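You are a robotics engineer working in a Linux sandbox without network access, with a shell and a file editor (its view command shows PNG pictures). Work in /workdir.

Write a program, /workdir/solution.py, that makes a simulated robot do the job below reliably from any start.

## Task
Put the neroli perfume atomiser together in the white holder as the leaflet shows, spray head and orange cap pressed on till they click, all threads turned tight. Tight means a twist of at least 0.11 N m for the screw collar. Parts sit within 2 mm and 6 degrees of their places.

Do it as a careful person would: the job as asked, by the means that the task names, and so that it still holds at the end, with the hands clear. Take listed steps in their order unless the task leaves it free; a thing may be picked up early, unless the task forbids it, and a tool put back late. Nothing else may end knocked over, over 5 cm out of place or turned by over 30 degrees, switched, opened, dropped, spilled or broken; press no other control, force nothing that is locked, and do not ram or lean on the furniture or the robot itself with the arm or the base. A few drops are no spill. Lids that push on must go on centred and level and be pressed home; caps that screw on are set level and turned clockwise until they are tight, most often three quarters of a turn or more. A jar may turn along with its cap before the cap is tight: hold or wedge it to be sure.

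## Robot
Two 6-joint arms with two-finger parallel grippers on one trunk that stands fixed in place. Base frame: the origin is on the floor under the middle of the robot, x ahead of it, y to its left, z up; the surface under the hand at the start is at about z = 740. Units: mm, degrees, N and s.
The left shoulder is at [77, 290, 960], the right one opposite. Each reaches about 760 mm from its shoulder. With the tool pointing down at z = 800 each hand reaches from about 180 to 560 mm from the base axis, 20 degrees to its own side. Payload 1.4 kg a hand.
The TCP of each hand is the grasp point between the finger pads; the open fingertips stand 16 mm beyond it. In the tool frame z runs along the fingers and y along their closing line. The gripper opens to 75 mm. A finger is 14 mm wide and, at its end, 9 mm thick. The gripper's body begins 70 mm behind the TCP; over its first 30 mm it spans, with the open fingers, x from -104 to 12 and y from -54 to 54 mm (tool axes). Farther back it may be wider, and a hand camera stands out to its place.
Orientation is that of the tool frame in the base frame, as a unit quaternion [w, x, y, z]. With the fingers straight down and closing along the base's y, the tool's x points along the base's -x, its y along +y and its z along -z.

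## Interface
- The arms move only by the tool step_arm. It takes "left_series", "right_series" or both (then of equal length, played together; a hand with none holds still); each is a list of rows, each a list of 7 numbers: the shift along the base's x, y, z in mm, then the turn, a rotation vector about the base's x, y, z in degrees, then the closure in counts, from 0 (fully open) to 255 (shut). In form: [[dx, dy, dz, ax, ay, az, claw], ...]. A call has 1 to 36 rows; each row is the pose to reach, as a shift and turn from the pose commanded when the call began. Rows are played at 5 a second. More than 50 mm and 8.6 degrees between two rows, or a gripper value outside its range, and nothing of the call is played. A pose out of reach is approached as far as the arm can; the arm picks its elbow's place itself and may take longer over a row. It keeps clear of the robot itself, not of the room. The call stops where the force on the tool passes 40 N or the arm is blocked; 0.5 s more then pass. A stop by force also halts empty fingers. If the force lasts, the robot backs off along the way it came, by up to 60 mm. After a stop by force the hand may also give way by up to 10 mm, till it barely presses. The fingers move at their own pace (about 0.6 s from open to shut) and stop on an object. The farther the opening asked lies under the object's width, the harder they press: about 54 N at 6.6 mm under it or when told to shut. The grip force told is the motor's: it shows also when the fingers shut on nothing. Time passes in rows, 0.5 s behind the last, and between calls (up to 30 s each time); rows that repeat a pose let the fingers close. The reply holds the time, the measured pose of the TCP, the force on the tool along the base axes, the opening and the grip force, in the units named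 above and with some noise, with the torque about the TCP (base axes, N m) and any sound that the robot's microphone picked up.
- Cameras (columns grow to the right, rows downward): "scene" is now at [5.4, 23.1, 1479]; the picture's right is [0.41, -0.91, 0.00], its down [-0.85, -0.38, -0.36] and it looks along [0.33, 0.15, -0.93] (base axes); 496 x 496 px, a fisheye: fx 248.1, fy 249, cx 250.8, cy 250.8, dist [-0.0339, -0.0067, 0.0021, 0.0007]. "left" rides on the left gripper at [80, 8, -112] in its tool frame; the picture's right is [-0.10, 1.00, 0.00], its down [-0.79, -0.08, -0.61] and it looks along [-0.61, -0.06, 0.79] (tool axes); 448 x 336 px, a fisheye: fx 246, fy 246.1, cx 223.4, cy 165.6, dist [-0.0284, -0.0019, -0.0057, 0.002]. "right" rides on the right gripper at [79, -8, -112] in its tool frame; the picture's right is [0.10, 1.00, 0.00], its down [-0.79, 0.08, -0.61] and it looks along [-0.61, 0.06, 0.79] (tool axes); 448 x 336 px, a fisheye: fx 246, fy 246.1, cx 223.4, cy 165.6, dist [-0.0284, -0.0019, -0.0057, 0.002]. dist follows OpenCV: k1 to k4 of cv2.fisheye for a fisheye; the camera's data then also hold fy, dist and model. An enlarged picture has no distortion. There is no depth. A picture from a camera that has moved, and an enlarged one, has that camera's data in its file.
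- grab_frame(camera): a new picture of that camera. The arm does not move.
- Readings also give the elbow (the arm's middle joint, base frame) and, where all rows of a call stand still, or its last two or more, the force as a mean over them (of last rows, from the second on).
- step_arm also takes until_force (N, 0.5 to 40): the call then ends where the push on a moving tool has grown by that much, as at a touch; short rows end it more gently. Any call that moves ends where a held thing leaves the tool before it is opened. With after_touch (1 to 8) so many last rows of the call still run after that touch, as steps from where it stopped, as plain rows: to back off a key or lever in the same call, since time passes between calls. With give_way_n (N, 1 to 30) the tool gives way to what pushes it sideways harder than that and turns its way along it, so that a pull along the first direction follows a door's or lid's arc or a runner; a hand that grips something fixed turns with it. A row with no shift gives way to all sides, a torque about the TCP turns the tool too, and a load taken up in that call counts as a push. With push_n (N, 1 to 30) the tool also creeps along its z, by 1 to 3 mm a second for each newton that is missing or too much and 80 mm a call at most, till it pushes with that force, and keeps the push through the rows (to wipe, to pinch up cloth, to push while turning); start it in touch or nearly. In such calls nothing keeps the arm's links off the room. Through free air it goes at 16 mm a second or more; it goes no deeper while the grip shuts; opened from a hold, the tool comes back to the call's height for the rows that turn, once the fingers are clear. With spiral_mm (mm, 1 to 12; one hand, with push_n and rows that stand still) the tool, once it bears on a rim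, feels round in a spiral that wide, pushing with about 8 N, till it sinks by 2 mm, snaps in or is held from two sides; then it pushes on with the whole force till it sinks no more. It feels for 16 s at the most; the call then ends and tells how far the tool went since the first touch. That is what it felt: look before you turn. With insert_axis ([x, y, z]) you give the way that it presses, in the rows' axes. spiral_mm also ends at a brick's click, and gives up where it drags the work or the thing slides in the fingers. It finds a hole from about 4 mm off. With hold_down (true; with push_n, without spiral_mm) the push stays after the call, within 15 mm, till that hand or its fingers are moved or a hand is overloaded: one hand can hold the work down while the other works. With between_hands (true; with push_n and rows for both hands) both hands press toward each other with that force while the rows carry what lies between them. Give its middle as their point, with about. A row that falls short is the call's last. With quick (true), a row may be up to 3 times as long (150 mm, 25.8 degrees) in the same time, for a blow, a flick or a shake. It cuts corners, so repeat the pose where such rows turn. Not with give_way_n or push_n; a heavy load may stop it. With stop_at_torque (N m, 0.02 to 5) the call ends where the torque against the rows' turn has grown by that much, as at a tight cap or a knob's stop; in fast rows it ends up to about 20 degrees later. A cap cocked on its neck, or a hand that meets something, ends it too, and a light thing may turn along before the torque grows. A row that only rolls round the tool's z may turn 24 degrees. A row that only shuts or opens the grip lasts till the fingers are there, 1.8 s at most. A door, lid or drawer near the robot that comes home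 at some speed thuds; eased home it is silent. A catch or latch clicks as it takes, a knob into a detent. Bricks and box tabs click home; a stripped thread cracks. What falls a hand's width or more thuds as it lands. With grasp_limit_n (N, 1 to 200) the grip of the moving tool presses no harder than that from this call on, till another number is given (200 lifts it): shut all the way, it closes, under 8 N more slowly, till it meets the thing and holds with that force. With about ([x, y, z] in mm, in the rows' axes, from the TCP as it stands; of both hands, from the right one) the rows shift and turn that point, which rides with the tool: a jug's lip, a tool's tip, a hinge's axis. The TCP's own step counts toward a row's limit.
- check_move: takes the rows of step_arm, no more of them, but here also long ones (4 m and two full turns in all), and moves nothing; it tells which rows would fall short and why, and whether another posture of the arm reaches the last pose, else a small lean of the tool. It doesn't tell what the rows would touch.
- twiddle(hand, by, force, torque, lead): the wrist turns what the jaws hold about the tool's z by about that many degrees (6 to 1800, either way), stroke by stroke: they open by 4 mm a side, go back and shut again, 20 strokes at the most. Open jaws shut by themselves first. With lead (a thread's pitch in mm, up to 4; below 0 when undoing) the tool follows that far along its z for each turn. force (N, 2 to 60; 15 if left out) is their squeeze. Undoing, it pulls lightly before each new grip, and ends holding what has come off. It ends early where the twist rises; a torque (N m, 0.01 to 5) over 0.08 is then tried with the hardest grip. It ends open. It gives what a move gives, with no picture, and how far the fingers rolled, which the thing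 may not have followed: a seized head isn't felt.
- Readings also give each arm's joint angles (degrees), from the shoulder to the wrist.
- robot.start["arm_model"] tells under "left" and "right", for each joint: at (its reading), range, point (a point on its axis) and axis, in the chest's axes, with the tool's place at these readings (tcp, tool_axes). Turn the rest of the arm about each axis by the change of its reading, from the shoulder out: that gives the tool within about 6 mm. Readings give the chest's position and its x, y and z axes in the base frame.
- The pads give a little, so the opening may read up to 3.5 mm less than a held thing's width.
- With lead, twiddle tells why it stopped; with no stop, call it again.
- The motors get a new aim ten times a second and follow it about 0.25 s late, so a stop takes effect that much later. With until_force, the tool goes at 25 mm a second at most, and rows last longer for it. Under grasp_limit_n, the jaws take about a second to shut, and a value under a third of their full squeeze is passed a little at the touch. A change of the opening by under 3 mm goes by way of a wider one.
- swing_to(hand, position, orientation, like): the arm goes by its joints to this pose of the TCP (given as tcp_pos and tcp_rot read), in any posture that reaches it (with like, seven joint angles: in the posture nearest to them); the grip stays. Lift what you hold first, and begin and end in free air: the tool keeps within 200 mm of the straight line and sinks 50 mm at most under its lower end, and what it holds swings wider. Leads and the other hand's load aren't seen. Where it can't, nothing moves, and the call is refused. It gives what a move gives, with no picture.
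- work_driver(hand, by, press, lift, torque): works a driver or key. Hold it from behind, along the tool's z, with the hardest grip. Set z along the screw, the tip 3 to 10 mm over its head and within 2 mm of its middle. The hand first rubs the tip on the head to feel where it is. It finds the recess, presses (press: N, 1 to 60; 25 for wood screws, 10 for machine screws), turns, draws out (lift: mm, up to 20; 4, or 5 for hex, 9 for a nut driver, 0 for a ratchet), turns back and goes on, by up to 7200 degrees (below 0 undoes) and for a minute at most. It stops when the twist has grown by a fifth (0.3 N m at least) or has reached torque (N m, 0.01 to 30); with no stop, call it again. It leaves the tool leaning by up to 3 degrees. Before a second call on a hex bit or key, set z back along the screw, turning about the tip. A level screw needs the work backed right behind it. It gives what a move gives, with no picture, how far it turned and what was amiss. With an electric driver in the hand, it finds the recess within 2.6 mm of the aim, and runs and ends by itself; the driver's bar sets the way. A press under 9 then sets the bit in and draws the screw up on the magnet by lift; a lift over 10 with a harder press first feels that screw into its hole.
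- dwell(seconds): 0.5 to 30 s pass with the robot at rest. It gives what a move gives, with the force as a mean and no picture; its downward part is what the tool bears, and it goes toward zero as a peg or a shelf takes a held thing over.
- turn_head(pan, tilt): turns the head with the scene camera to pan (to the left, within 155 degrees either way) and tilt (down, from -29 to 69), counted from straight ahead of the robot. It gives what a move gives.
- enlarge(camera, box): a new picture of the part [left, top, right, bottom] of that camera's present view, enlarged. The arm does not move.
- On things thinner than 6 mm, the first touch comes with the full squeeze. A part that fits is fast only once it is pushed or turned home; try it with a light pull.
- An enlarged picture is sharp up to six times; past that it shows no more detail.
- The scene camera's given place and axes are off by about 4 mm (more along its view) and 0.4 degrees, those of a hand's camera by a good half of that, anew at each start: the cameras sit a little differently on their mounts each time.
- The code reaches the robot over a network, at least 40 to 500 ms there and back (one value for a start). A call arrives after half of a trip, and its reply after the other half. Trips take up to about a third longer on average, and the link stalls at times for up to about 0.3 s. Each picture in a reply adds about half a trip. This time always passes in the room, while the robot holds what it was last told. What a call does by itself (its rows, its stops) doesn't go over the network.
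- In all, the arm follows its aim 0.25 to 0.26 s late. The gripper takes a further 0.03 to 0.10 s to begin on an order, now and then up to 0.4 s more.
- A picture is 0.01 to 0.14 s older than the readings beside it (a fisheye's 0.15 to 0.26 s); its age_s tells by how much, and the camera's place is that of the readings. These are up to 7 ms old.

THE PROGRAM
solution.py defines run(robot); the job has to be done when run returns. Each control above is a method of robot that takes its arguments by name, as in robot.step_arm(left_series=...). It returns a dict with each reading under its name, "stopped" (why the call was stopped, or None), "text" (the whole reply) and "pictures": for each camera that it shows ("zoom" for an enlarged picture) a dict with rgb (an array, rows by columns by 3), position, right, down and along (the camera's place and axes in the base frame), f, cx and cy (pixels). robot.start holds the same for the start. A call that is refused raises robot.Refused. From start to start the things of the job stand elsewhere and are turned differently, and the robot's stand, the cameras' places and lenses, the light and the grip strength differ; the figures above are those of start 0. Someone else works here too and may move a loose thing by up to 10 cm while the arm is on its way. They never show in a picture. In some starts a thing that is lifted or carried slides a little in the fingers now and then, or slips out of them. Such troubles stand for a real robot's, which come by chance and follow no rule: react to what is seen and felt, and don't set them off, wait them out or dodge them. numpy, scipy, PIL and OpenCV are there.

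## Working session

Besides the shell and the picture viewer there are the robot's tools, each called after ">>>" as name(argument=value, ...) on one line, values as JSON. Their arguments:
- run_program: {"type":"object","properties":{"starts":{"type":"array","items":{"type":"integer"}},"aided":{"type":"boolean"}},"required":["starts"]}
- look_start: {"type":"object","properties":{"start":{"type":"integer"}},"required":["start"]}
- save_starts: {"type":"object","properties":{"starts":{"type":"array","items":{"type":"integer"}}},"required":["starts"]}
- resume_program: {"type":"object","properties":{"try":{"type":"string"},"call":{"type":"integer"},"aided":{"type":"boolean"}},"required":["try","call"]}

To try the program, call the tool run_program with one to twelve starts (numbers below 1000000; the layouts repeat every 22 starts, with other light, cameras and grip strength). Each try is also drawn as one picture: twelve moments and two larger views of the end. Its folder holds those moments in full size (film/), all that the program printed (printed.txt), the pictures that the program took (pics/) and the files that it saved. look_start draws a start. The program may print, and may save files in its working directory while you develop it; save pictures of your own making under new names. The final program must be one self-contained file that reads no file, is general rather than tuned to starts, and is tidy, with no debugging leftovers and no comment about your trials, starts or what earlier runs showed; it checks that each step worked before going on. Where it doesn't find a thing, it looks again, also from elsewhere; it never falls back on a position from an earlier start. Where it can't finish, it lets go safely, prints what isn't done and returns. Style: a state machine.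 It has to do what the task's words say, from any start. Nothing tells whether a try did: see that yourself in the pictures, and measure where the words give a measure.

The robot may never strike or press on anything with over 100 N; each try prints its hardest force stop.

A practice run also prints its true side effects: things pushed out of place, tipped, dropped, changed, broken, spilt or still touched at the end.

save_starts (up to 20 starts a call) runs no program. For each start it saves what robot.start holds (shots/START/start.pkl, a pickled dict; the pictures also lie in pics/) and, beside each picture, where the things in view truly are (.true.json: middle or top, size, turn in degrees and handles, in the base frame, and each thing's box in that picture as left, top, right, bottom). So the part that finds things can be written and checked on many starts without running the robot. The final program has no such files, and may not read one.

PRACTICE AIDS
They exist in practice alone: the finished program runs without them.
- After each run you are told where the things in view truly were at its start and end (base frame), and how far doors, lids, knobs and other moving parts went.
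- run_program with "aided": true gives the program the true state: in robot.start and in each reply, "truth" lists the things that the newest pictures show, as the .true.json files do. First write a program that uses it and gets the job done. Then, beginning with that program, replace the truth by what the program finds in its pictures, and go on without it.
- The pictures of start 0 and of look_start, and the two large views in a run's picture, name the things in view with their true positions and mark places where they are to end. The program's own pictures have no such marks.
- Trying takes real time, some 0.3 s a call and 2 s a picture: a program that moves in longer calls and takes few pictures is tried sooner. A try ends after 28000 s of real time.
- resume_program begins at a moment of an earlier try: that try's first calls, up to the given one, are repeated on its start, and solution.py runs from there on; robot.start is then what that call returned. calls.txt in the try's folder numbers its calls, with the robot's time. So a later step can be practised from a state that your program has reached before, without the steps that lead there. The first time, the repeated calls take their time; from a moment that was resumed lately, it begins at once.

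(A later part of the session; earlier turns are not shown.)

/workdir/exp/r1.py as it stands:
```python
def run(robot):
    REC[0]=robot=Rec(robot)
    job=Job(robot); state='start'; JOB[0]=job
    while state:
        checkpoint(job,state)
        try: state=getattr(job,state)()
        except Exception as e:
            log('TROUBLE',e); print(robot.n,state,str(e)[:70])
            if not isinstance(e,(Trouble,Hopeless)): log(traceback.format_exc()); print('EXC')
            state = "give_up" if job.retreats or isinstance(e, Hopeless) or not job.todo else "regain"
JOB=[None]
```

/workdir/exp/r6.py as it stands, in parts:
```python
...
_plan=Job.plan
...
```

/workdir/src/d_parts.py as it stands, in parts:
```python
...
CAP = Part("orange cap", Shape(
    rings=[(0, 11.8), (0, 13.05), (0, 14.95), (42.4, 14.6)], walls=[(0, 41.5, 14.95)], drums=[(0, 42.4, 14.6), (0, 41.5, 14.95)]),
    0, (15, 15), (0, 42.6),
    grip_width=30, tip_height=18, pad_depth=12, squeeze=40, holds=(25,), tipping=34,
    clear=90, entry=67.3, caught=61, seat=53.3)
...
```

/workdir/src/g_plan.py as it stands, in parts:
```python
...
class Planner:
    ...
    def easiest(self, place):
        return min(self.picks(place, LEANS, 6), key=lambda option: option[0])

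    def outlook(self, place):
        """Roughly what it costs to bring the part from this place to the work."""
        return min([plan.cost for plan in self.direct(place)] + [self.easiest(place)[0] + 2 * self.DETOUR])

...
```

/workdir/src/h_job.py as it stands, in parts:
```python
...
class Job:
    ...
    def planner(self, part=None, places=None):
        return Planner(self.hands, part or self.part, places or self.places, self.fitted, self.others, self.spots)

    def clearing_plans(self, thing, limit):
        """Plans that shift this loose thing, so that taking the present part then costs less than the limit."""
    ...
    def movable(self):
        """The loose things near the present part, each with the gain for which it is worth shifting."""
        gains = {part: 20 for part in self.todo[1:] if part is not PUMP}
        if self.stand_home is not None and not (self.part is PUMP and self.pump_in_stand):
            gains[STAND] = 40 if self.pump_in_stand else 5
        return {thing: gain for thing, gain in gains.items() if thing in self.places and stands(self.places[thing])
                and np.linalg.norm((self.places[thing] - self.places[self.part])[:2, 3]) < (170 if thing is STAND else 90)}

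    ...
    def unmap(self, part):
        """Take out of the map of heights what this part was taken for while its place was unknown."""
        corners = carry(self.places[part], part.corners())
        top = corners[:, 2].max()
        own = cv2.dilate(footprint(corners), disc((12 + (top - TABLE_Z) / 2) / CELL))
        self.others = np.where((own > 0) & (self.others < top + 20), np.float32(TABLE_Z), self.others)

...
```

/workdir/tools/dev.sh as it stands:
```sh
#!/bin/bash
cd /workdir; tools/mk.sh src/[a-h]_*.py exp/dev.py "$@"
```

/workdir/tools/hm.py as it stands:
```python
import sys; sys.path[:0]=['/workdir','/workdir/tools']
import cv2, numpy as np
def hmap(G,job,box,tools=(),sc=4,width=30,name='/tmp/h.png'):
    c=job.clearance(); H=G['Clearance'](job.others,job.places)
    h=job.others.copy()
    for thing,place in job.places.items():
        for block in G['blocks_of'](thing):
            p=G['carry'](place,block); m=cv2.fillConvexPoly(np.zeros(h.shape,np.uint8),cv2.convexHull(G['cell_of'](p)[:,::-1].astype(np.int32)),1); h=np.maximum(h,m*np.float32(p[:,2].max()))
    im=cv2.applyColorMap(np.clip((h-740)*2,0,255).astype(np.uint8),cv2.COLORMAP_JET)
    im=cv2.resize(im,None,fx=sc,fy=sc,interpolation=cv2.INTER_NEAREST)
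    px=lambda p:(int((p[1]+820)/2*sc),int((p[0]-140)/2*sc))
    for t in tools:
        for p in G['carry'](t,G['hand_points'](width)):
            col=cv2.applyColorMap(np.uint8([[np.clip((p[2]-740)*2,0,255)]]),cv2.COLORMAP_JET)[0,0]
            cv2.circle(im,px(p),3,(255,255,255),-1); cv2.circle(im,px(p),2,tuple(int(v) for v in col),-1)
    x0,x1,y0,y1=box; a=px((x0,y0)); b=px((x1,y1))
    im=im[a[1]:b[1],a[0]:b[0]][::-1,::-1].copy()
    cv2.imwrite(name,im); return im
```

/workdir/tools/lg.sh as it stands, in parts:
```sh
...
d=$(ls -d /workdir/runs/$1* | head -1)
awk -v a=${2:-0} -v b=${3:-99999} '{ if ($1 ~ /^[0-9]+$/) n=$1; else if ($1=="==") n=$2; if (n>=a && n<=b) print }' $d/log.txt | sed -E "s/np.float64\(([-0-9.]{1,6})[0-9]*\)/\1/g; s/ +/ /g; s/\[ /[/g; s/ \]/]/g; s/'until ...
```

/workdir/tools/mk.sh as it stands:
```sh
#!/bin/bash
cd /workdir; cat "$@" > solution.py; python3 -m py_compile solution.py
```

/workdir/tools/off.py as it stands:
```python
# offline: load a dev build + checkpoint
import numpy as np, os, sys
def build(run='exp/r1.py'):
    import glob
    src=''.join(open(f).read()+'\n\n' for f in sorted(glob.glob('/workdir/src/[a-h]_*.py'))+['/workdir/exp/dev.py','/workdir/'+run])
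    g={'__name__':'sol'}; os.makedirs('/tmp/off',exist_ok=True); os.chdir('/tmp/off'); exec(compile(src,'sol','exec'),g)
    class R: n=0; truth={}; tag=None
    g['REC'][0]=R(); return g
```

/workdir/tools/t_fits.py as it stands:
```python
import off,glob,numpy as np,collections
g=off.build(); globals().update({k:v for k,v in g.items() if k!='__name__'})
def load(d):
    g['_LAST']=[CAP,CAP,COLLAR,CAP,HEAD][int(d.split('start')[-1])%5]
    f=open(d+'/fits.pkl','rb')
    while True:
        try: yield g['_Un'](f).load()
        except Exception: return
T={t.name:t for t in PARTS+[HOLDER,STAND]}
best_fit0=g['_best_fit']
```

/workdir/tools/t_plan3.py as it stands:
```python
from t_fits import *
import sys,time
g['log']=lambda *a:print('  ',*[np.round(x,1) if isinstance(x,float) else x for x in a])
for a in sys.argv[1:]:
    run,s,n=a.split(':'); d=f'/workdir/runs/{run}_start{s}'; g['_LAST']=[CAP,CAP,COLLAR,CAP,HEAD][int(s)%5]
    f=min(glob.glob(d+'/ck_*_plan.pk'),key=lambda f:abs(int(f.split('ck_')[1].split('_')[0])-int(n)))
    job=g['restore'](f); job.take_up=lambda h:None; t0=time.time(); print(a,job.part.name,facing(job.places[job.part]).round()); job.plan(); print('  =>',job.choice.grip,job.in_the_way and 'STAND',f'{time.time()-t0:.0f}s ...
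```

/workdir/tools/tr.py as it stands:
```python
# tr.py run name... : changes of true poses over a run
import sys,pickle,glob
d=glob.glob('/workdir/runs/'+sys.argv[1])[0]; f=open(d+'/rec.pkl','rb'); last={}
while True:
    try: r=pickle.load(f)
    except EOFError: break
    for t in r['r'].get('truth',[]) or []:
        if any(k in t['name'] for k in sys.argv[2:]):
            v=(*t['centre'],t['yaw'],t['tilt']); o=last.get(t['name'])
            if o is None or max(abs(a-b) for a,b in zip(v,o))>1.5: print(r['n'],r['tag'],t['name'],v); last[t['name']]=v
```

```bash
cd /workdir; ls runs/026_start126/ck* runs/026_start124/ck* | sed 's/.*start//' | tr '\n' ' '; sed -i 's/job.take_up=lambda h:None; t0/job.take_up=lambda h:None; job.part in job.fallen and job.unmap(job.part); t0/; s/job.in_the_way and .STAND./job.in_the_way and job.in_the_way.name/' tools/t_plan3.py; timeout 550 tools/py tools/t_plan3.py 027:123:589 027:123:450 026:126:70 026:124:355 026:123:243 2>&1 | sed 's/np.float64//g; s/np.int64//g' | cut -c1-200
```

```text
124/ck_026_plan.pk 124/ck_070_plan.pk 124/ck_131_plan.pk 124/ck_193_plan.pk 124/ck_309_plan.pk 124/ck_352_plan.pk 124/ck_380_plan.pk 124/ck_384_plan.pk 124/ck_462_plan.pk 124/ck_490_plan.pk 124/ck_494_plan.pk 124/ck_528_plan.pk 124/ck_556_plan.pk 124/ck_561_plan.pk 124/ck_590_plan.pk 124/ck_594_plan.pk 124/ck_596_plan.pk 124/ck_619_plan.pk 124/ck_646_plan.pk 124/ck_650_plan.pk 124/ck_729_plan.pk 126/ck_025_plan.pk 126/ck_069_plan.pk 126/ck_095_plan.pk 126/ck_127_plan.pk 126/ck_162_plan.pk 126/ck_189_plan.pk 126/ck_215_plan.pk 126/ck_241_plan.pk 126/ck_267_plan.pk 126/ck_294_plan.pk 126/ck_321_plan.pk 126/ck_348_plan.pk 126/ck_374_plan.pk 126/ck_400_plan.pk 126/ck_426_plan.pk 027:123:589 pump 60.0
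   plan ((179.06741807492523), 'right', Grip(yaw=180, lean=-14, shallow=False, hold=0), (50.0), (-7.878023089163378), array([ 380., -300.])) tilt 83.9
   shove ((36.911976952638014), 'right', Shove(yaw=285, lean=40, way=105, aside=-4, length=22)) 152.3
  => Shove(yaw=285, lean=40, way=105, aside=-4, length=22) None 5s
027:123:450 pump 57.0
   plan ((182.7888850375939), 'right', Grip(yaw=180, lean=-26, shallow=False, hold=0), (-50.0), (-23.080080899552343), array([ 340., -300.])) tilt 87.1
   shove ((89.36058053550823), 'right', Shove(yaw=180, lean=0, way=0, aside=4, length=48)) 150.7
  => Shove(yaw=180, lean=0, way=0, aside=4, length=48) None 4s
026:126:70 flask 58.0
   plan ((163.27853444147019), 'right', Grip(yaw=0, lean=-33, shallow=False, hold=24), (23.962488974578186), (50.0), array([ 420., -140.])) tilt 91.0
   shove ((12.433381402018739), 'right', Shove(yaw=615, lean=0, way=345, aside=0, length=48)) 141.0
  => Shove(yaw=615, lean=0, way=345, aside=0, length=48) None 12s
026:124:355 spray head -0.0
   plan ((32.16049403856611), 'right', Grip(yaw=300, lean=0, shallow=False, hold=0), 8, (0.0), None) tilt 0.0
   shove ((88.60668477303108), 'right', Shove(yaw=300, lean=0, way=210, aside=4, length=22)) 29.3
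  => Grip(yaw=300, lean=0, shallow=False, hold=0) None 26s
026:123:243 pump 34.0
   plan ((65.10636050858781), 'right', Grip(yaw=0, lean=22, shallow=False, hold=0), (-107.1250163489018), (18.98800464741194), array([ 380., -340.])) tilt 87.0
   shove ((9.966148695275702), 'right', Shove(yaw=315, lean=40, way=135, aside=0, length=22)) 22.0
  => Shove(yaw=315, lean=40, way=135, aside=0, length=22) None 6s
```

```bash
cd /workdir; cat > /tmp/t1.py <<'EOF'
from t_fits import *
from hm import hmap
g['log']=lambda *a:None
g['_LAST']=CAP
for f in ('026_start126/ck_069','027_start123/ck_589'):
    job=g['restore'](f'/workdir/runs/{f}_plan.pk'); job.unmap(job.part)
    print([ (t.name,v) for t,v in job.movable().items()], job.planner().outlook(job.places[job.part]))
    m=job.planner(CAP); print(m.easiest(job.places[CAP])[:3:2], len(m.spots))
    pl={k:v for k,v in job.places.items() if k is not CAP}
    print(job.planner(places=pl).outlook(job.places[job.part]))
    print([(round(p.cost),p.spot) for p in job.clearing_plans(CAP,1000)])
    if '126' in f: hmap(g,job,(300,600,-560,-200),sc=3)
EOF
tools/py /tmp/t1.py
```

```text
[('orange cap', 20)] 153.00645547187216
(np.float64(139.7249782024799), Grip(yaw=12, lean=8, shallow=False, hold=0)) 71
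15.323134312836405
[(85, array([ 340., -380.])), (85, array([ 380., -420.])), (85, array([ 300., -340.])), (85, array([ 340., -420.])), (85, array([ 420., -460.])), (85, array([ 380., -460.]))]
[('orange cap', 20), ('pump stand', 5)] 160.57034161458503
(np.float64(0.8564007941438181), Grip(yaw=336, lean=45, shallow=False, hold=0)) 93
160.57034161458503
[(161, array([ 460., -460.])), (161, array([ 460., -540.])), (163, array([ 500., -420.])), (161, array([ 420., -500.])), (161, array([ 460., -420.])), (161, array([ 420., -460.]))]
```

View /tmp/h.png

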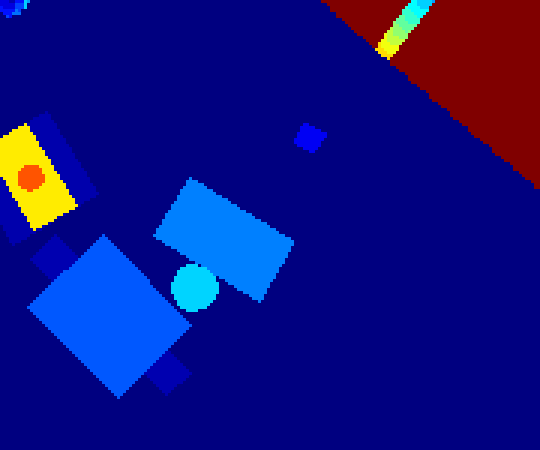

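```bash
cd /workdir; tools/dev.sh exp/r1.py
```

```text
(no output)
```

>>> run_program(starts=[144,145,146,147,148,149,150,151,132,133], aided=true)

```text
start 144: the program ran to its end; ended at 652 s after 505 calls; force stops 0; side effects: none; picture: runs/028_start144/film.png
truly, at the start (base frame, mm): neroli flask middle [613.0, -7.0, 780.0], turned 94.0 degrees; spray pump middle [556.0, 160.0, 797.0], turned -93.0 degrees; screw collar middle [454.0, -183.0, 748.0], turned 135.0 degrees; spray head middle [540.0, 39.0, 747.0], turned -53.0 degrees; perfume overcap middle [547.0, 91.0, 761.0], turned -71.0 degrees; red lipstick refill middle [436.0, 296.0, 779.0], turned -90.0 degrees; pink lipstick refill middle [484.0, 296.0, 779.0], turned -90.0 degrees; orange lipstick refill middle [436.0, 344.0, 779.0], turned -90.0 degrees; refill holder middle [460.0, 320.0, 754.0], turned -90.0 degrees; pump holder middle [556.0, 160.0, 781.0], turned -93.0 degrees; purple lipstick refill middle [484.0, 344.0, 779.0], turned -90.0 degrees; cream header sign middle [580.0, 290.0, 795.0], turned -90.0 degrees; slotted sign holder middle [580.0, 290.0, 749.0], turned -90.0 degrees
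truly, at the end (base frame, mm): neroli flask middle [470.0, 25.0, 788.0], turned 90.0 degrees; spray pump middle [470.0, 26.0, 804.0], turned -112.0 degrees; screw collar middle [470.0, 25.0, 826.0], turned 159.0 degrees; spray head middle [470.0, 26.0, 849.0], turned -17.0 degrees; perfume overcap middle [470.0, 25.0, 842.0], turned -94.0 degrees; orange lipstick refill middle [436.0, 344.0, 779.0], turned -90.0 degrees; red lipstick refill middle [436.0, 296.0, 779.0], turned -90.0 degrees; purple lipstick refill middle [484.0, 344.0, 779.0], turned -90.0 degrees; refill holder middle [460.0, 320.0, 754.0], turned -90.0 degrees; pink lipstick refill middle [484.0, 296.0, 779.0], turned -90.0 degrees; black tester stand middle [470.0, 640.0, 753.0], turned -90.0 degrees; cream header sign middle [580.0, 290.0, 795.0], turned -90.0 degrees
Done: the atomiser is put together.

start 145: the program ran to its end; ended at 529 s after 382 calls; force stops 0; side effects: none; picture: runs/028_start145/film.png
truly, at the start (base frame, mm): neroli flask middle [323.0, -377.0, 780.0], turned 78.0 degrees; spray pump middle [572.0, -376.0, 797.0], turned -120.0 degrees; screw collar middle [483.0, -105.0, 748.0], turned 105.0 degrees; spray head middle [408.0, -234.0, 747.0], turned 54.0 degrees; perfume overcap middle [506.0, -499.0, 761.0], turned 157.0 degrees; pump holder middle [572.0, -376.0, 781.0], turned -120.0 degrees; red lipstick refill middle [659.0, -99.0, 779.0], turned -135.0 degrees
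truly, at the end (base frame, mm): neroli flask middle [492.0, -315.0, 788.0], turned 44.0 degrees; screw collar middle [492.0, -315.0, 826.0], turned 79.0 degrees; spray head middle [492.0, -315.0, 849.0], turned 43.0 degrees; perfume overcap middle [492.0, -315.0, 842.0], turned 121.0 degrees; supply carton middle [269.0, -813.0, 785.0], turned -131.0 degrees
Done: the atomiser is put together.

start 146: the program ran to its end; ended at 618 s after 374 calls; force stops 0; side effects: none; picture: runs/028_start146/film.png
truly, at the start (base frame, mm): neroli flask middle [471.0, -157.0, 780.0], turned 43.0 degrees; spray pump middle [527.0, -194.0, 797.0], turned -131.0 degrees; screw collar middle [404.0, -412.0, 748.0], turned 46.0 degrees; spray head middle [496.0, -317.0, 747.0], turned 75.0 degrees; perfume overcap middle [551.0, -290.0, 761.0], turned 103.0 degrees; pump holder middle [527.0, -194.0, 781.0], turned -131.0 degrees; leaflet middle [667.0, -452.0, 873.0], turned -134.0 degrees
truly, at the end (base frame, mm): neroli flask middle [456.0, -280.0, 788.0], turned 45.0 degrees; spray pump middle [456.0, -280.0, 804.0], turned -144.0 degrees; screw collar middle [456.0, -280.0, 826.0], turned 71.0 degrees; perfume overcap middle [456.0, -280.0, 842.0], turned 78.0 degrees; supply carton middle [233.0, -778.0, 785.0], turned -131.0 degrees
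Done: the atomiser is put together.

start 147: the program ran to its end; ended at 589 s after 432 calls; force stops 0; side effects: none; picture: runs/028_start147/film.png
truly, at the start (base frame, mm): neroli flask middle [570.0, 7.0, 780.0], turned 35.0 degrees; spray pump middle [513.0, 84.0, 797.0], turned -98.0 degrees; screw collar middle [449.0, -155.0, 748.0], turned -73.0 degrees; spray head middle [546.0, -220.0, 747.0], turned 30.0 degrees; perfume overcap middle [605.0, -64.0, 761.0], turned -16.0 degrees; red lipstick refill middle [436.0, 246.0, 779.0], turned -90.0 degrees; pump holder middle [513.0, 84.0, 781.0], turned -98.0 degrees; pink lipstick refill middle [484.0, 246.0, 779.0], turned -90.0 degrees; orange lipstick refill middle [436.0, 294.0, 779.0], turned -90.0 degrees; refill holder middle [460.0, 270.0, 754.0], turned -90.0 degrees; purple lipstick refill middle [484.0, 294.0, 779.0], turned -90.0 degrees; cream header sign middle [580.0, 240.0, 795.0], turned -90.0 degrees; slotted sign holder middle [580.0, 240.0, 749.0], turned -90.0 degrees
truly, at the end (base frame, mm): neroli flask middle [470.0, -25.0, 788.0], turned 89.0 degrees; spray pump middle [470.0, -25.0, 804.0], turned -111.0 degrees; screw collar middle [470.0, -25.0, 826.0], turned -63.0 degrees; spray head middle [470.0, -25.0, 849.0], turned 56.0 degrees; perfume overcap middle [470.0, -25.0, 842.0], turned -4.0 degrees; orange lipstick refill middle [436.0, 294.0, 779.0], turned -90.0 degrees; red lipstick refill middle [436.0, 246.0, 779.0], turned -90.0 degrees; purple lipstick refill middle [484.0, 294.0, 779.0], turned -90.0 degrees; refill holder middle [460.0, 270.0, 754.0], turned -90.0 degrees; black tester stand middle [470.0, 590.0, 753.0], turned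 -90.0 degrees; cream header sign middle [580.0, 240.0, 795.0], turned -90.0 degrees
Done: the atomiser is put together.

start 148: the program ran to its end; ended at 523 s after 411 calls; force stops 0; side effects: none; picture: runs/028_start148/film.png
truly, at the start (base frame, mm): neroli flask middle [425.0, -421.0, 780.0], turned 61.0 degrees; screw collar middle [279.0, -409.0, 748.0], turned -52.0 degrees; spray head middle [459.0, -369.0, 747.0], turned 54.0 degrees; perfume overcap middle [411.0, -333.0, 761.0], turned -172.0 degrees; supply carton middle [163.0, -778.0, 785.0], turned -131.0 degrees; red lipstick refill middle [553.0, -64.0, 779.0], turned -135.0 degrees; pump holder middle [477.0, -225.0, 781.0], turned -148.0 degrees; orange lipstick refill middle [587.0, -30.0, 779.0], turned -135.0 degrees; pink lipstick refill middle [587.0, -98.0, 779.0], turned -135.0 degrees; refill holder middle [587.0, -64.0, 754.0], turned -135.0 degrees; supply carton middle [354.0, -856.0, 795.0], turned -141.0 degrees; purple lipstick refill middle [621.0, -64.0, 779.0], turned -135.0 degrees
truly, at the end (base frame, mm): neroli flask middle [385.0, -279.0, 788.0], turned 44.0 degrees; screw collar middle [385.0, -279.0, 826.0], turned 16.0 degrees; spray head middle [385.0, -279.0, 850.0], turned 66.0 degrees; perfume overcap middle [385.0, -279.0, 842.0], turned -136.0 degrees; supply carton middle [163.0, -778.0, 785.0], turned -131.0 degrees
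45 carry the flask slipped in the fingers
Done: the atomiser is put together.

start 149: the program ran to its end; ended at 951 s after 596 calls; force stops 0; side effects: none; picture: runs/028_start149/film.png
truly, at the start (base frame, mm): neroli flask middle [484.0, -99.0, 780.0], turned -37.0 degrees; screw collar middle [472.0, 58.0, 748.0], turned 37.0 degrees; perfume overcap middle [590.0, -52.0, 761.0], turned -128.0 degrees; orange lipstick refill middle [486.0, 344.0, 779.0], turned -90.0 degrees; red lipstick refill middle [486.0, 296.0, 779.0], turned -90.0 degrees; purple lipstick refill middle [534.0, 344.0, 779.0], turned -90.0 degrees; refill holder middle [510.0, 320.0, 754.0], turned -90.0 degrees; black tester stand middle [520.0, 640.0, 753.0], turned -90.0 degrees; pink lipstick refill middle [534.0, 296.0, 779.0], turned -90.0 degrees
truly, at the end (base frame, mm): neroli flask middle [519.0, 25.0, 788.0], turned -90.0 degrees; screw collar middle [519.0, 25.0, 826.0], turned 10.0 degrees; perfume overcap middle [519.0, 25.0, 842.0], turned -116.0 degrees; refill holder middle [510.0, 320.0, 754.0], turned -90.0 degrees; purple lipstick refill middle [534.0, 344.0, 779.0], turned -90.0 degrees
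445 approach the orange cap isn't where it was seen
487 set_down the orange cap slipped in the fingers
Done: the atomiser is put together.

start 150: the program ran to its end; ended at 691 s after 521 calls; force stops 0; side effects: none; picture: runs/028_start150/film.png
truly, at the start (base frame, mm): neroli flask middle [526.0, 20.0, 780.0], turned -88.0 degrees; spray pump middle [582.0, 103.0, 797.0], turned -79.0 degrees; screw collar middle [447.0, -110.0, 748.0], turned 172.0 degrees; spray head middle [445.0, -67.0, 747.0], turned 32.0 degrees; perfume overcap middle [487.0, -164.0, 761.0], turned 37.0 degrees; red lipstick refill middle [436.0, 296.0, 779.0], turned -90.0 degrees; pink lipstick refill middle [484.0, 296.0, 779.0], turned -90.0 degrees; orange lipstick refill middle [436.0, 344.0, 779.0], turned -90.0 degrees; refill holder middle [460.0, 320.0, 754.0], turned -90.0 degrees; purple lipstick refill middle [484.0, 344.0, 779.0], turned -90.0 degrees; pump holder middle [582.0, 103.0, 781.0], turned -79.0 degrees; cream header sign middle [580.0, 290.0, 795.0], turned -90.0 degrees; slotted sign holder middle [580.0, 290.0, 749.0], turned -90.0 degrees
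truly, at the end (base frame, mm): neroli flask middle [470.0, 25.0, 788.0], turned -90.0 degrees; spray pump middle [470.0, 25.0, 804.0], turned -113.0 degrees; screw collar middle [470.0, 25.0, 826.0], turned -175.0 degrees; spray head middle [470.0, 25.0, 849.0], turned 63.0 degrees; perfume overcap middle [470.0, 25.0, 842.0], turned 49.0 degrees; orange lipstick refill middle [436.0, 344.0, 779.0], turned -90.0 degrees; red lipstick refill middle [436.0, 296.0, 779.0], turned -90.0 degrees; purple lipstick refill middle [484.0, 344.0, 779.0], turned -90.0 degrees; refill holder middle [460.0, 320.0, 754.0], turned -90.0 degrees; black tester stand middle [470.0, 640.0, 753.0], turned -90.0 degrees; cream header sign middle [580.0, 290.0, 795.0], turned -90.0 degrees
313 approach the spray head isn't where it was seen
Done: the atomiser is put together.

start 151: the program ran to its end; ended at 1477 s after 1014 calls; force stops 0; side effects: none; picture: runs/028_start151/film.png
truly, at the start (base frame, mm): neroli flask middle [401.0, -182.0, 780.0], turned 12.0 degrees; spray pump middle [592.0, -372.0, 797.0], turned -152.0 degrees; screw collar middle [389.0, -512.0, 748.0], turned 1.0 degrees; perfume overcap middle [400.0, -422.0, 761.0], turned -59.0 degrees; pump holder middle [592.0, -372.0, 781.0], turned -152.0 degrees; red lipstick refill middle [659.0, -99.0, 779.0], turned -135.0 degrees
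truly, at the end (base frame, mm): neroli flask middle [525.0, -365.0, 766.0], turned -36.0 degrees; screw collar middle [547.0, -334.0, 766.0], turned 144.0 degrees; spray head middle [468.0, -498.0, 747.0], turned 89.0 degrees; perfume overcap middle [400.0, -422.0, 761.0], turned -59.0 degrees; supply carton middle [269.0, -813.0, 785.0], turned -131.0 degrees
509 set_down the right hand met something on its way
513 set_down the right hand met something on its way
517 set_down the right hand met something on its way
996 insert 26 tries to insert the spray head failed
Not done: still to be fitted are the spray head, the orange cap.

start 132: the program ran to its end; ended at 544 s after 488 calls; force stops 0; side effects: none; picture: runs/028_start132/film.png
truly, at the start (base frame, mm): neroli flask middle [563.0, 60.0, 780.0], turned 51.0 degrees; spray pump middle [434.0, 204.0, 797.0], turned -115.0 degrees; screw collar middle [414.0, 69.0, 748.0], turned -117.0 degrees; spray head middle [453.0, -268.0, 747.0], turned -108.0 degrees; perfume overcap middle [522.0, -202.0, 761.0], turned -14.0 degrees; pump holder middle [434.0, 204.0, 781.0], turned -115.0 degrees; red lipstick refill middle [436.0, 296.0, 779.0], turned -90.0 degrees; pink lipstick refill middle [484.0, 296.0, 779.0], turned -90.0 degrees; orange lipstick refill middle [436.0, 344.0, 779.0], turned -90.0 degrees; refill holder middle [460.0, 320.0, 754.0], turned -90.0 degrees; purple lipstick refill middle [484.0, 344.0, 779.0], turned -90.0 degrees; cream header sign middle [580.0, 290.0, 795.0], turned -90.0 degrees; slotted sign holder middle [580.0, 290.0, 749.0], turned -90.0 degrees; supply carton middle [665.0, -485.0, 785.0], turned -86.0 degrees
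truly, at the end (base frame, mm): neroli flask middle [470.0, 25.0, 788.0], turned 89.0 degrees; spray pump middle [470.0, 24.0, 804.0], turned -154.0 degrees; screw collar middle [470.0, 25.0, 826.0], turned -138.0 degrees; spray head middle [470.0, 24.0, 849.0], turned -71.0 degrees; perfume overcap middle [470.0, 25.0, 842.0], turned 10.0 degrees; orange lipstick refill middle [436.0, 344.0, 779.0], turned -90.0 degrees; red lipstick refill middle [436.0, 296.0, 779.0], turned -90.0 degrees; purple lipstick refill middle [484.0, 344.0, 779.0], turned -90.0 degrees; refill holder middle [460.0, 320.0, 754.0], turned -90.0 degrees; pink lipstick refill middle [484.0, 296.0, 779.0], turned -90.0 degrees; pump holder middle [434.0, 204.0, 781.0], turned -115.0 degrees; black tester stand middle [470.0, 640.0, 753.0], turned -90.0 degrees; cream header sign middle [580.0, 290.0, 795.0], turned -90.0 degrees
Done: the atomiser is put together.

start 133: the program ran to its end; ended at 500 s after 421 calls; force stops 0; side effects: none; picture: runs/028_start133/film.png
truly, at the start (base frame, mm): neroli flask middle [421.0, 184.0, 780.0], turned 72.0 degrees; screw collar middle [306.0, -123.0, 748.0], turned -130.0 degrees; spray head middle [391.0, 36.0, 747.0], turned -145.0 degrees; perfume overcap middle [553.0, -36.0, 761.0], turned 123.0 degrees; red lipstick refill middle [436.0, 296.0, 779.0], turned -90.0 degrees; pink lipstick refill middle [484.0, 296.0, 779.0], turned -90.0 degrees; orange lipstick refill middle [436.0, 344.0, 779.0], turned -90.0 degrees; pump holder middle [563.0, 44.0, 781.0], turned -65.0 degrees; refill holder middle [460.0, 320.0, 754.0], turned -90.0 degrees; purple lipstick refill middle [484.0, 344.0, 779.0],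 turned -90.0 degrees; cream header sign middle [580.0, 290.0, 795.0], turned -90.0 degrees; slotted sign holder middle [580.0, 290.0, 749.0], turned -90.0 degrees
truly, at the end (base frame, mm): neroli flask middle [470.0, 25.0, 788.0], turned 89.0 degrees; screw collar middle [470.0, 25.0, 826.0], turned -110.0 degrees; spray head middle [470.0, 25.0, 849.0], turned -109.0 degrees; perfume overcap middle [470.0, 25.0, 842.0], turned 86.0 degrees; orange lipstick refill middle [436.0, 344.0, 779.0], turned -90.0 degrees; red lipstick refill middle [436.0, 296.0, 779.0], turned -90.0 degrees; refill holder middle [460.0, 320.0, 754.0], turned -90.0 degrees; black tester stand middle [470.0, 640.0, 753.0], turned -90.0 degrees; cream header sign middle [580.0, 290.0, 795.0], turned -90.0 degrees
Done: the atomiser is put together.
```

```bash
cd /workdir; tools/py tools/nar.py 028_start151 0 640 | cut -c1-200 | head -80; tools/py tools/tr.py 028_start151 "neroli flask" "spray head" | head -30
```

```text
start@0 survey@11 | 18 loc (([396.8 -185.1 780.5]) 12 0) 0.75 ([401 -182 780] 12 0)
plan@22 | plan (5.4 'right' G(90 8 hold=0) 314.6 8 None) tilt 0.00
approach@25 grasp@30 carry@44 insert@50 judge@61 | inserted 0.98 [-0.60 -0.80 -19.6 0.10 0.80 179.6] pump [30.1 -110.1]
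release@63 verify@68 | placed flask -19.7
survey@70 | 75 loc (([584.4 -374.8 825.7]) 28 0) 0.91 ([592 -372 797] -152 0)
plan@82 | plan (3.3 'right' G(324 29 hold=0) 0 29 None) tilt 0.00
approach@83 grasp@88 carry@99 insert@104 judge@124 | inserted 0.34 [0.10 -0.30 61.1 1.1 1.3 -8.6] pump [31.9 -112]
release@126 verify@130 | placed pump 61.2
survey@132 | 137 loc (([382.6 -512.5 746.5]) 0 0) 0.92 ([389 -512 748] 1 0)
plan@143 | plan (1.8 'right' G(324 15 hold=0) 0 15 None) tilt 0.00
approach@144 grasp@150 carry@157 insert@162 judge@175 | inserted 0.30 [-0.60 0.20 57.4 0.30 0.30 -8.7] pump [-0.50 -0.10]
screw@177 release@240 verify@243 | placed collar 51.4
survey@245 | 251 loc (([726.6 -311.3 747]) 0 0) 0.91 ([734 -307 747] -177 0)
plan@256 | plan (18 'right' G(0 51 hold=0) 11.3 50 ([460. -220])) tilt 0.00
approach@257 grasp@263 set_down@271 | set down (739.8 753.9) 0.42
survey@285 | 290 loc (([468.5 -219.3 747]) 0 0) 0.93 ([474 -216 747] -165 0)
   290 likeliest of 9 in 1 views (([468.5 -219.3 747]) 0 0)
plan@295 | plan (1.8 'right' G(12 15 hold=0) 0 15 None) tilt 0.00
approach@296 | 298 loc (([467.9 -217.6 747]) 0 0) 0.72 ([474 -216 747] -165 0)
   298 likeliest of 4 in 2 views (([467.9 -217.6 747]) 0 0)
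grasp@303 carry@310 insert@315 judge@324 | inserted 0.53 [0 -0 80.3 -0.50 -1.9 -56.8] pump [0.20 -0.50]
press@326 | pressed 15 True
release@329 verify@333 | placed spray head 78.2
plan@335 | plan (1 'right' G(312 15 hold=0) 356.6 15 None) tilt 0.00
approach@336 grasp@341 judge@347 | inserted 2.1 [-1.6 0.60 76.6 -0.40 -0.70 -0.10] pump [0.20 -0.50]
back_off@349 insert@353 judge@364 | inserted 0.77 [0.60 -1.6 76.5 -0.20 0.20 -0] pump [0.30 -0.80]
press@366 | pressed 23 False
back_off@372 insert@374 judge@383 | inserted 0.86 [-0.20 -1.3 76 -0.20 -0.40 0] pump [0.70 -1.5]
press@385 | pressed 23 False
back_off@391 insert@393 judge@404 | inserted 0.22 [0.70 -1.3 75.9 -0 -0.30 -0.20] pump [0.70 -1.5]
press@406 | pressed 23 False
back_off@412 insert@414 judge@426 | inserted 0.88 [-0.20 -1.4 76.1 -3 -2.7 -0] pump [0.70 -1.5]
press@428 | pressed 23 False
back_off@434 insert@436 judge@453 | inserted 1 [1 -2.5 76.1 -3.1 -2.3 0] pump [0.70 -1.5]
press@455 | pressed 23 False
back_off@461 insert@463 judge@474 | inserted 1.6 [0 0 76 0 0.50 -0.10] pump [0.70 -1.5]
press@476 | pressed 23 False
back_off@482 insert@485 judge@495 | inserted 1.3 [-0.40 -2.1 76.1 3 3.1 0] pump [0.70 -1.5]
press@497 | pressed 23 False
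back_off@503 insert@506 put_aside@506 set_down@506 | TROUBLE the right hand met something on its way
regain@509 set_down@512 | TROUBLE the right hand met something on its way
regain@513 put_aside@516 set_down@516 | TROUBLE the right hand met something on its way
regain@517 put_aside@520 set_down@520 | set down (742.1 761.7) 46.3
survey@537 | 542 loc (([477  -498.9 747.3]) 143 88) 0.99 ([484 -498 747] 52 90)
   542 likeliest of 7 in 1 views (([477.6 -499.4 747]) -38 90)
plan@547 | plan (29.8 'right' G(0 22 hold=0) 57.1 22.2 ([380. -260])) tilt 90.2
approach@548 | 550 loc (([478  -501.3 747]) -39 90) 0.84 ([484 -498 747] 52 90)
   550 likeliest of 7 in 2 views (([478  -501.3 747]) -38 90)
grasp@555 set_down@563 | set down (739.8 754.4) 87.5
survey@578 | 584 loc (([381  -257.3 747.2]) 57 88) 0.84 ([386 -255 747] 147 90)
   584 likeliest of 10 in 1 views (([381  -257.3 747.3]) 57 88)
plan@589 | plan (15.9 'right' G(0 -26 hold=0) -26.6 50 ([460. -500])) tilt 87.9
approach@590 | 593 loc (([377.4 -259.6 747.1]) 146 91) 0.89 ([386 -255 747] 147 90)
   593 likeliest of 6 in 2 views (([377.6 -259.7 747.1]) -34 89)
plan@594 | plan (29.1 'right' G(90 0 hold=0) -41.9 0 ([340. -260])) tilt 89.3
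approach@594 | 596 loc (([379.1 -259.2 747]) 56 90) 0.88 ([386 -255 747] 147 90)
   596 likeliest of 6 in 3 views (([379.1 -259.2 747]) 56 90)
plan@597 | plan (16.5 'right' G(0 -26 hold=0) -26.6 50 ([460. -500])) tilt 90.3
approach@597 | 599 loc (([377.3 -259.1 747.1]) -34 89) 0.91 ([386 -255 747] 147 90)
   599 likeliest of 7 in 3 views (([377.4 -258.6 747.5]) 57 94)
grasp@604 set_down@611 | set down (739.4 756.4) 13.7
survey@629 | 634 loc (([463.9 -500.4 747]) 0 0) 0.98 ([471 -499 747] 83 0)
   634 likeliest of 8 in 1 views (([463.9 -500.4 747]) 0 0)
plan@639 | plan (2.3 'right' G(336 15 hold=0) 324 15 None) tilt 0.00
approach@640 | 642 loc (([464. -502. 747]) 0 0) 0.75 ([471 -499 747] 83 0)
   642 likeliest of 3 in 2 views (([464. -502. 747]) 0 0)

0 None neroli flask (401.0, -182.0, 780.0, 12.0, 0)
4 start spray head (734.0, -307.0, 747.0, -177.0, 0)
42 grasp neroli flask (398.0, -183.0, 787.0, 12.0, 1)
43 grasp neroli flask (399.0, -182.0, 793.0, 12.0, 0)
45 carry neroli flask (398.0, -183.0, 834.0, 12.0, 1)
46 carry neroli flask (477.0, -290.0, 833.0, -112.0, 1)
47 carry neroli flask (489.0, -314.0, 833.0, -135.0, 0)
48 carry neroli flask (489.0, -314.0, 818.0, -135.0, 0)
51 insert neroli flask (490.0, -314.0, 812.0, -135.0, 0)
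54 insert neroli flask (490.0, -316.0, 810.0, -135.0, 1)
55 insert neroli flask (490.0, -315.0, 807.0, -135.0, 0)
56 insert neroli flask (491.0, -315.0, 804.0, -135.0, 1)
57 insert neroli flask (491.0, -315.0, 800.0, -135.0, 0)
58 insert neroli flask (491.0, -315.0, 796.0, -135.0, 1)
59 insert neroli flask (491.0, -315.0, 792.0, -135.0, 0)
60 insert neroli flask (491.0, -315.0, 789.0, -135.0, 0)
186 screw neroli flask (491.0, -315.0, 788.0, -137.0, 0)
268 grasp spray head (732.0, -307.0, 748.0, -177.0, 1)
269 grasp spray head (734.0, -307.0, 758.0, -177.0, 0)
270 grasp spray head (734.0, -307.0, 760.0, -177.0, 0)
272 set_down spray head (735.0, -307.0, 897.0, -177.0, 1)
273 set_down spray head (472.0, -217.0, 902.0, -166.0, 0)
274 set_down spray head (468.0, -217.0, 771.0, -166.0, 1)
276 set_down spray head (468.0, -218.0, 766.0, -165.0, 1)
277 set_down spray head (469.0, -217.0, 761.0, -165.0, 1)
278 set_down spray head (469.0, -217.0, 756.0, -165.0, 1)
279 set_down spray head (470.0, -217.0, 752.0, -165.0, 1)
280 set_down spray head (469.0, -217.0, 747.0, -165.0, 1)
281 set_down spray head (473.0, -216.0, 747.0, -165.0, 0)
308 grasp spray head (473.0, -216.0, 754.0, -165.0, 1)Traceback (most recent call last):
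  File "/workdir/tools/tr.py", line 10, in <module>
    if o is None or max(abs(a-b) for a,b in zip(v,o))>1.5: print(r['n'],r['tag'],t['name'],v); last[t['name']]=v
                                                           ~~~~~^^^^^^^^^^^^^^^^^^^^^^^^^^^^^
BrokenPipeError: [Errno 32] Broken pipe
```

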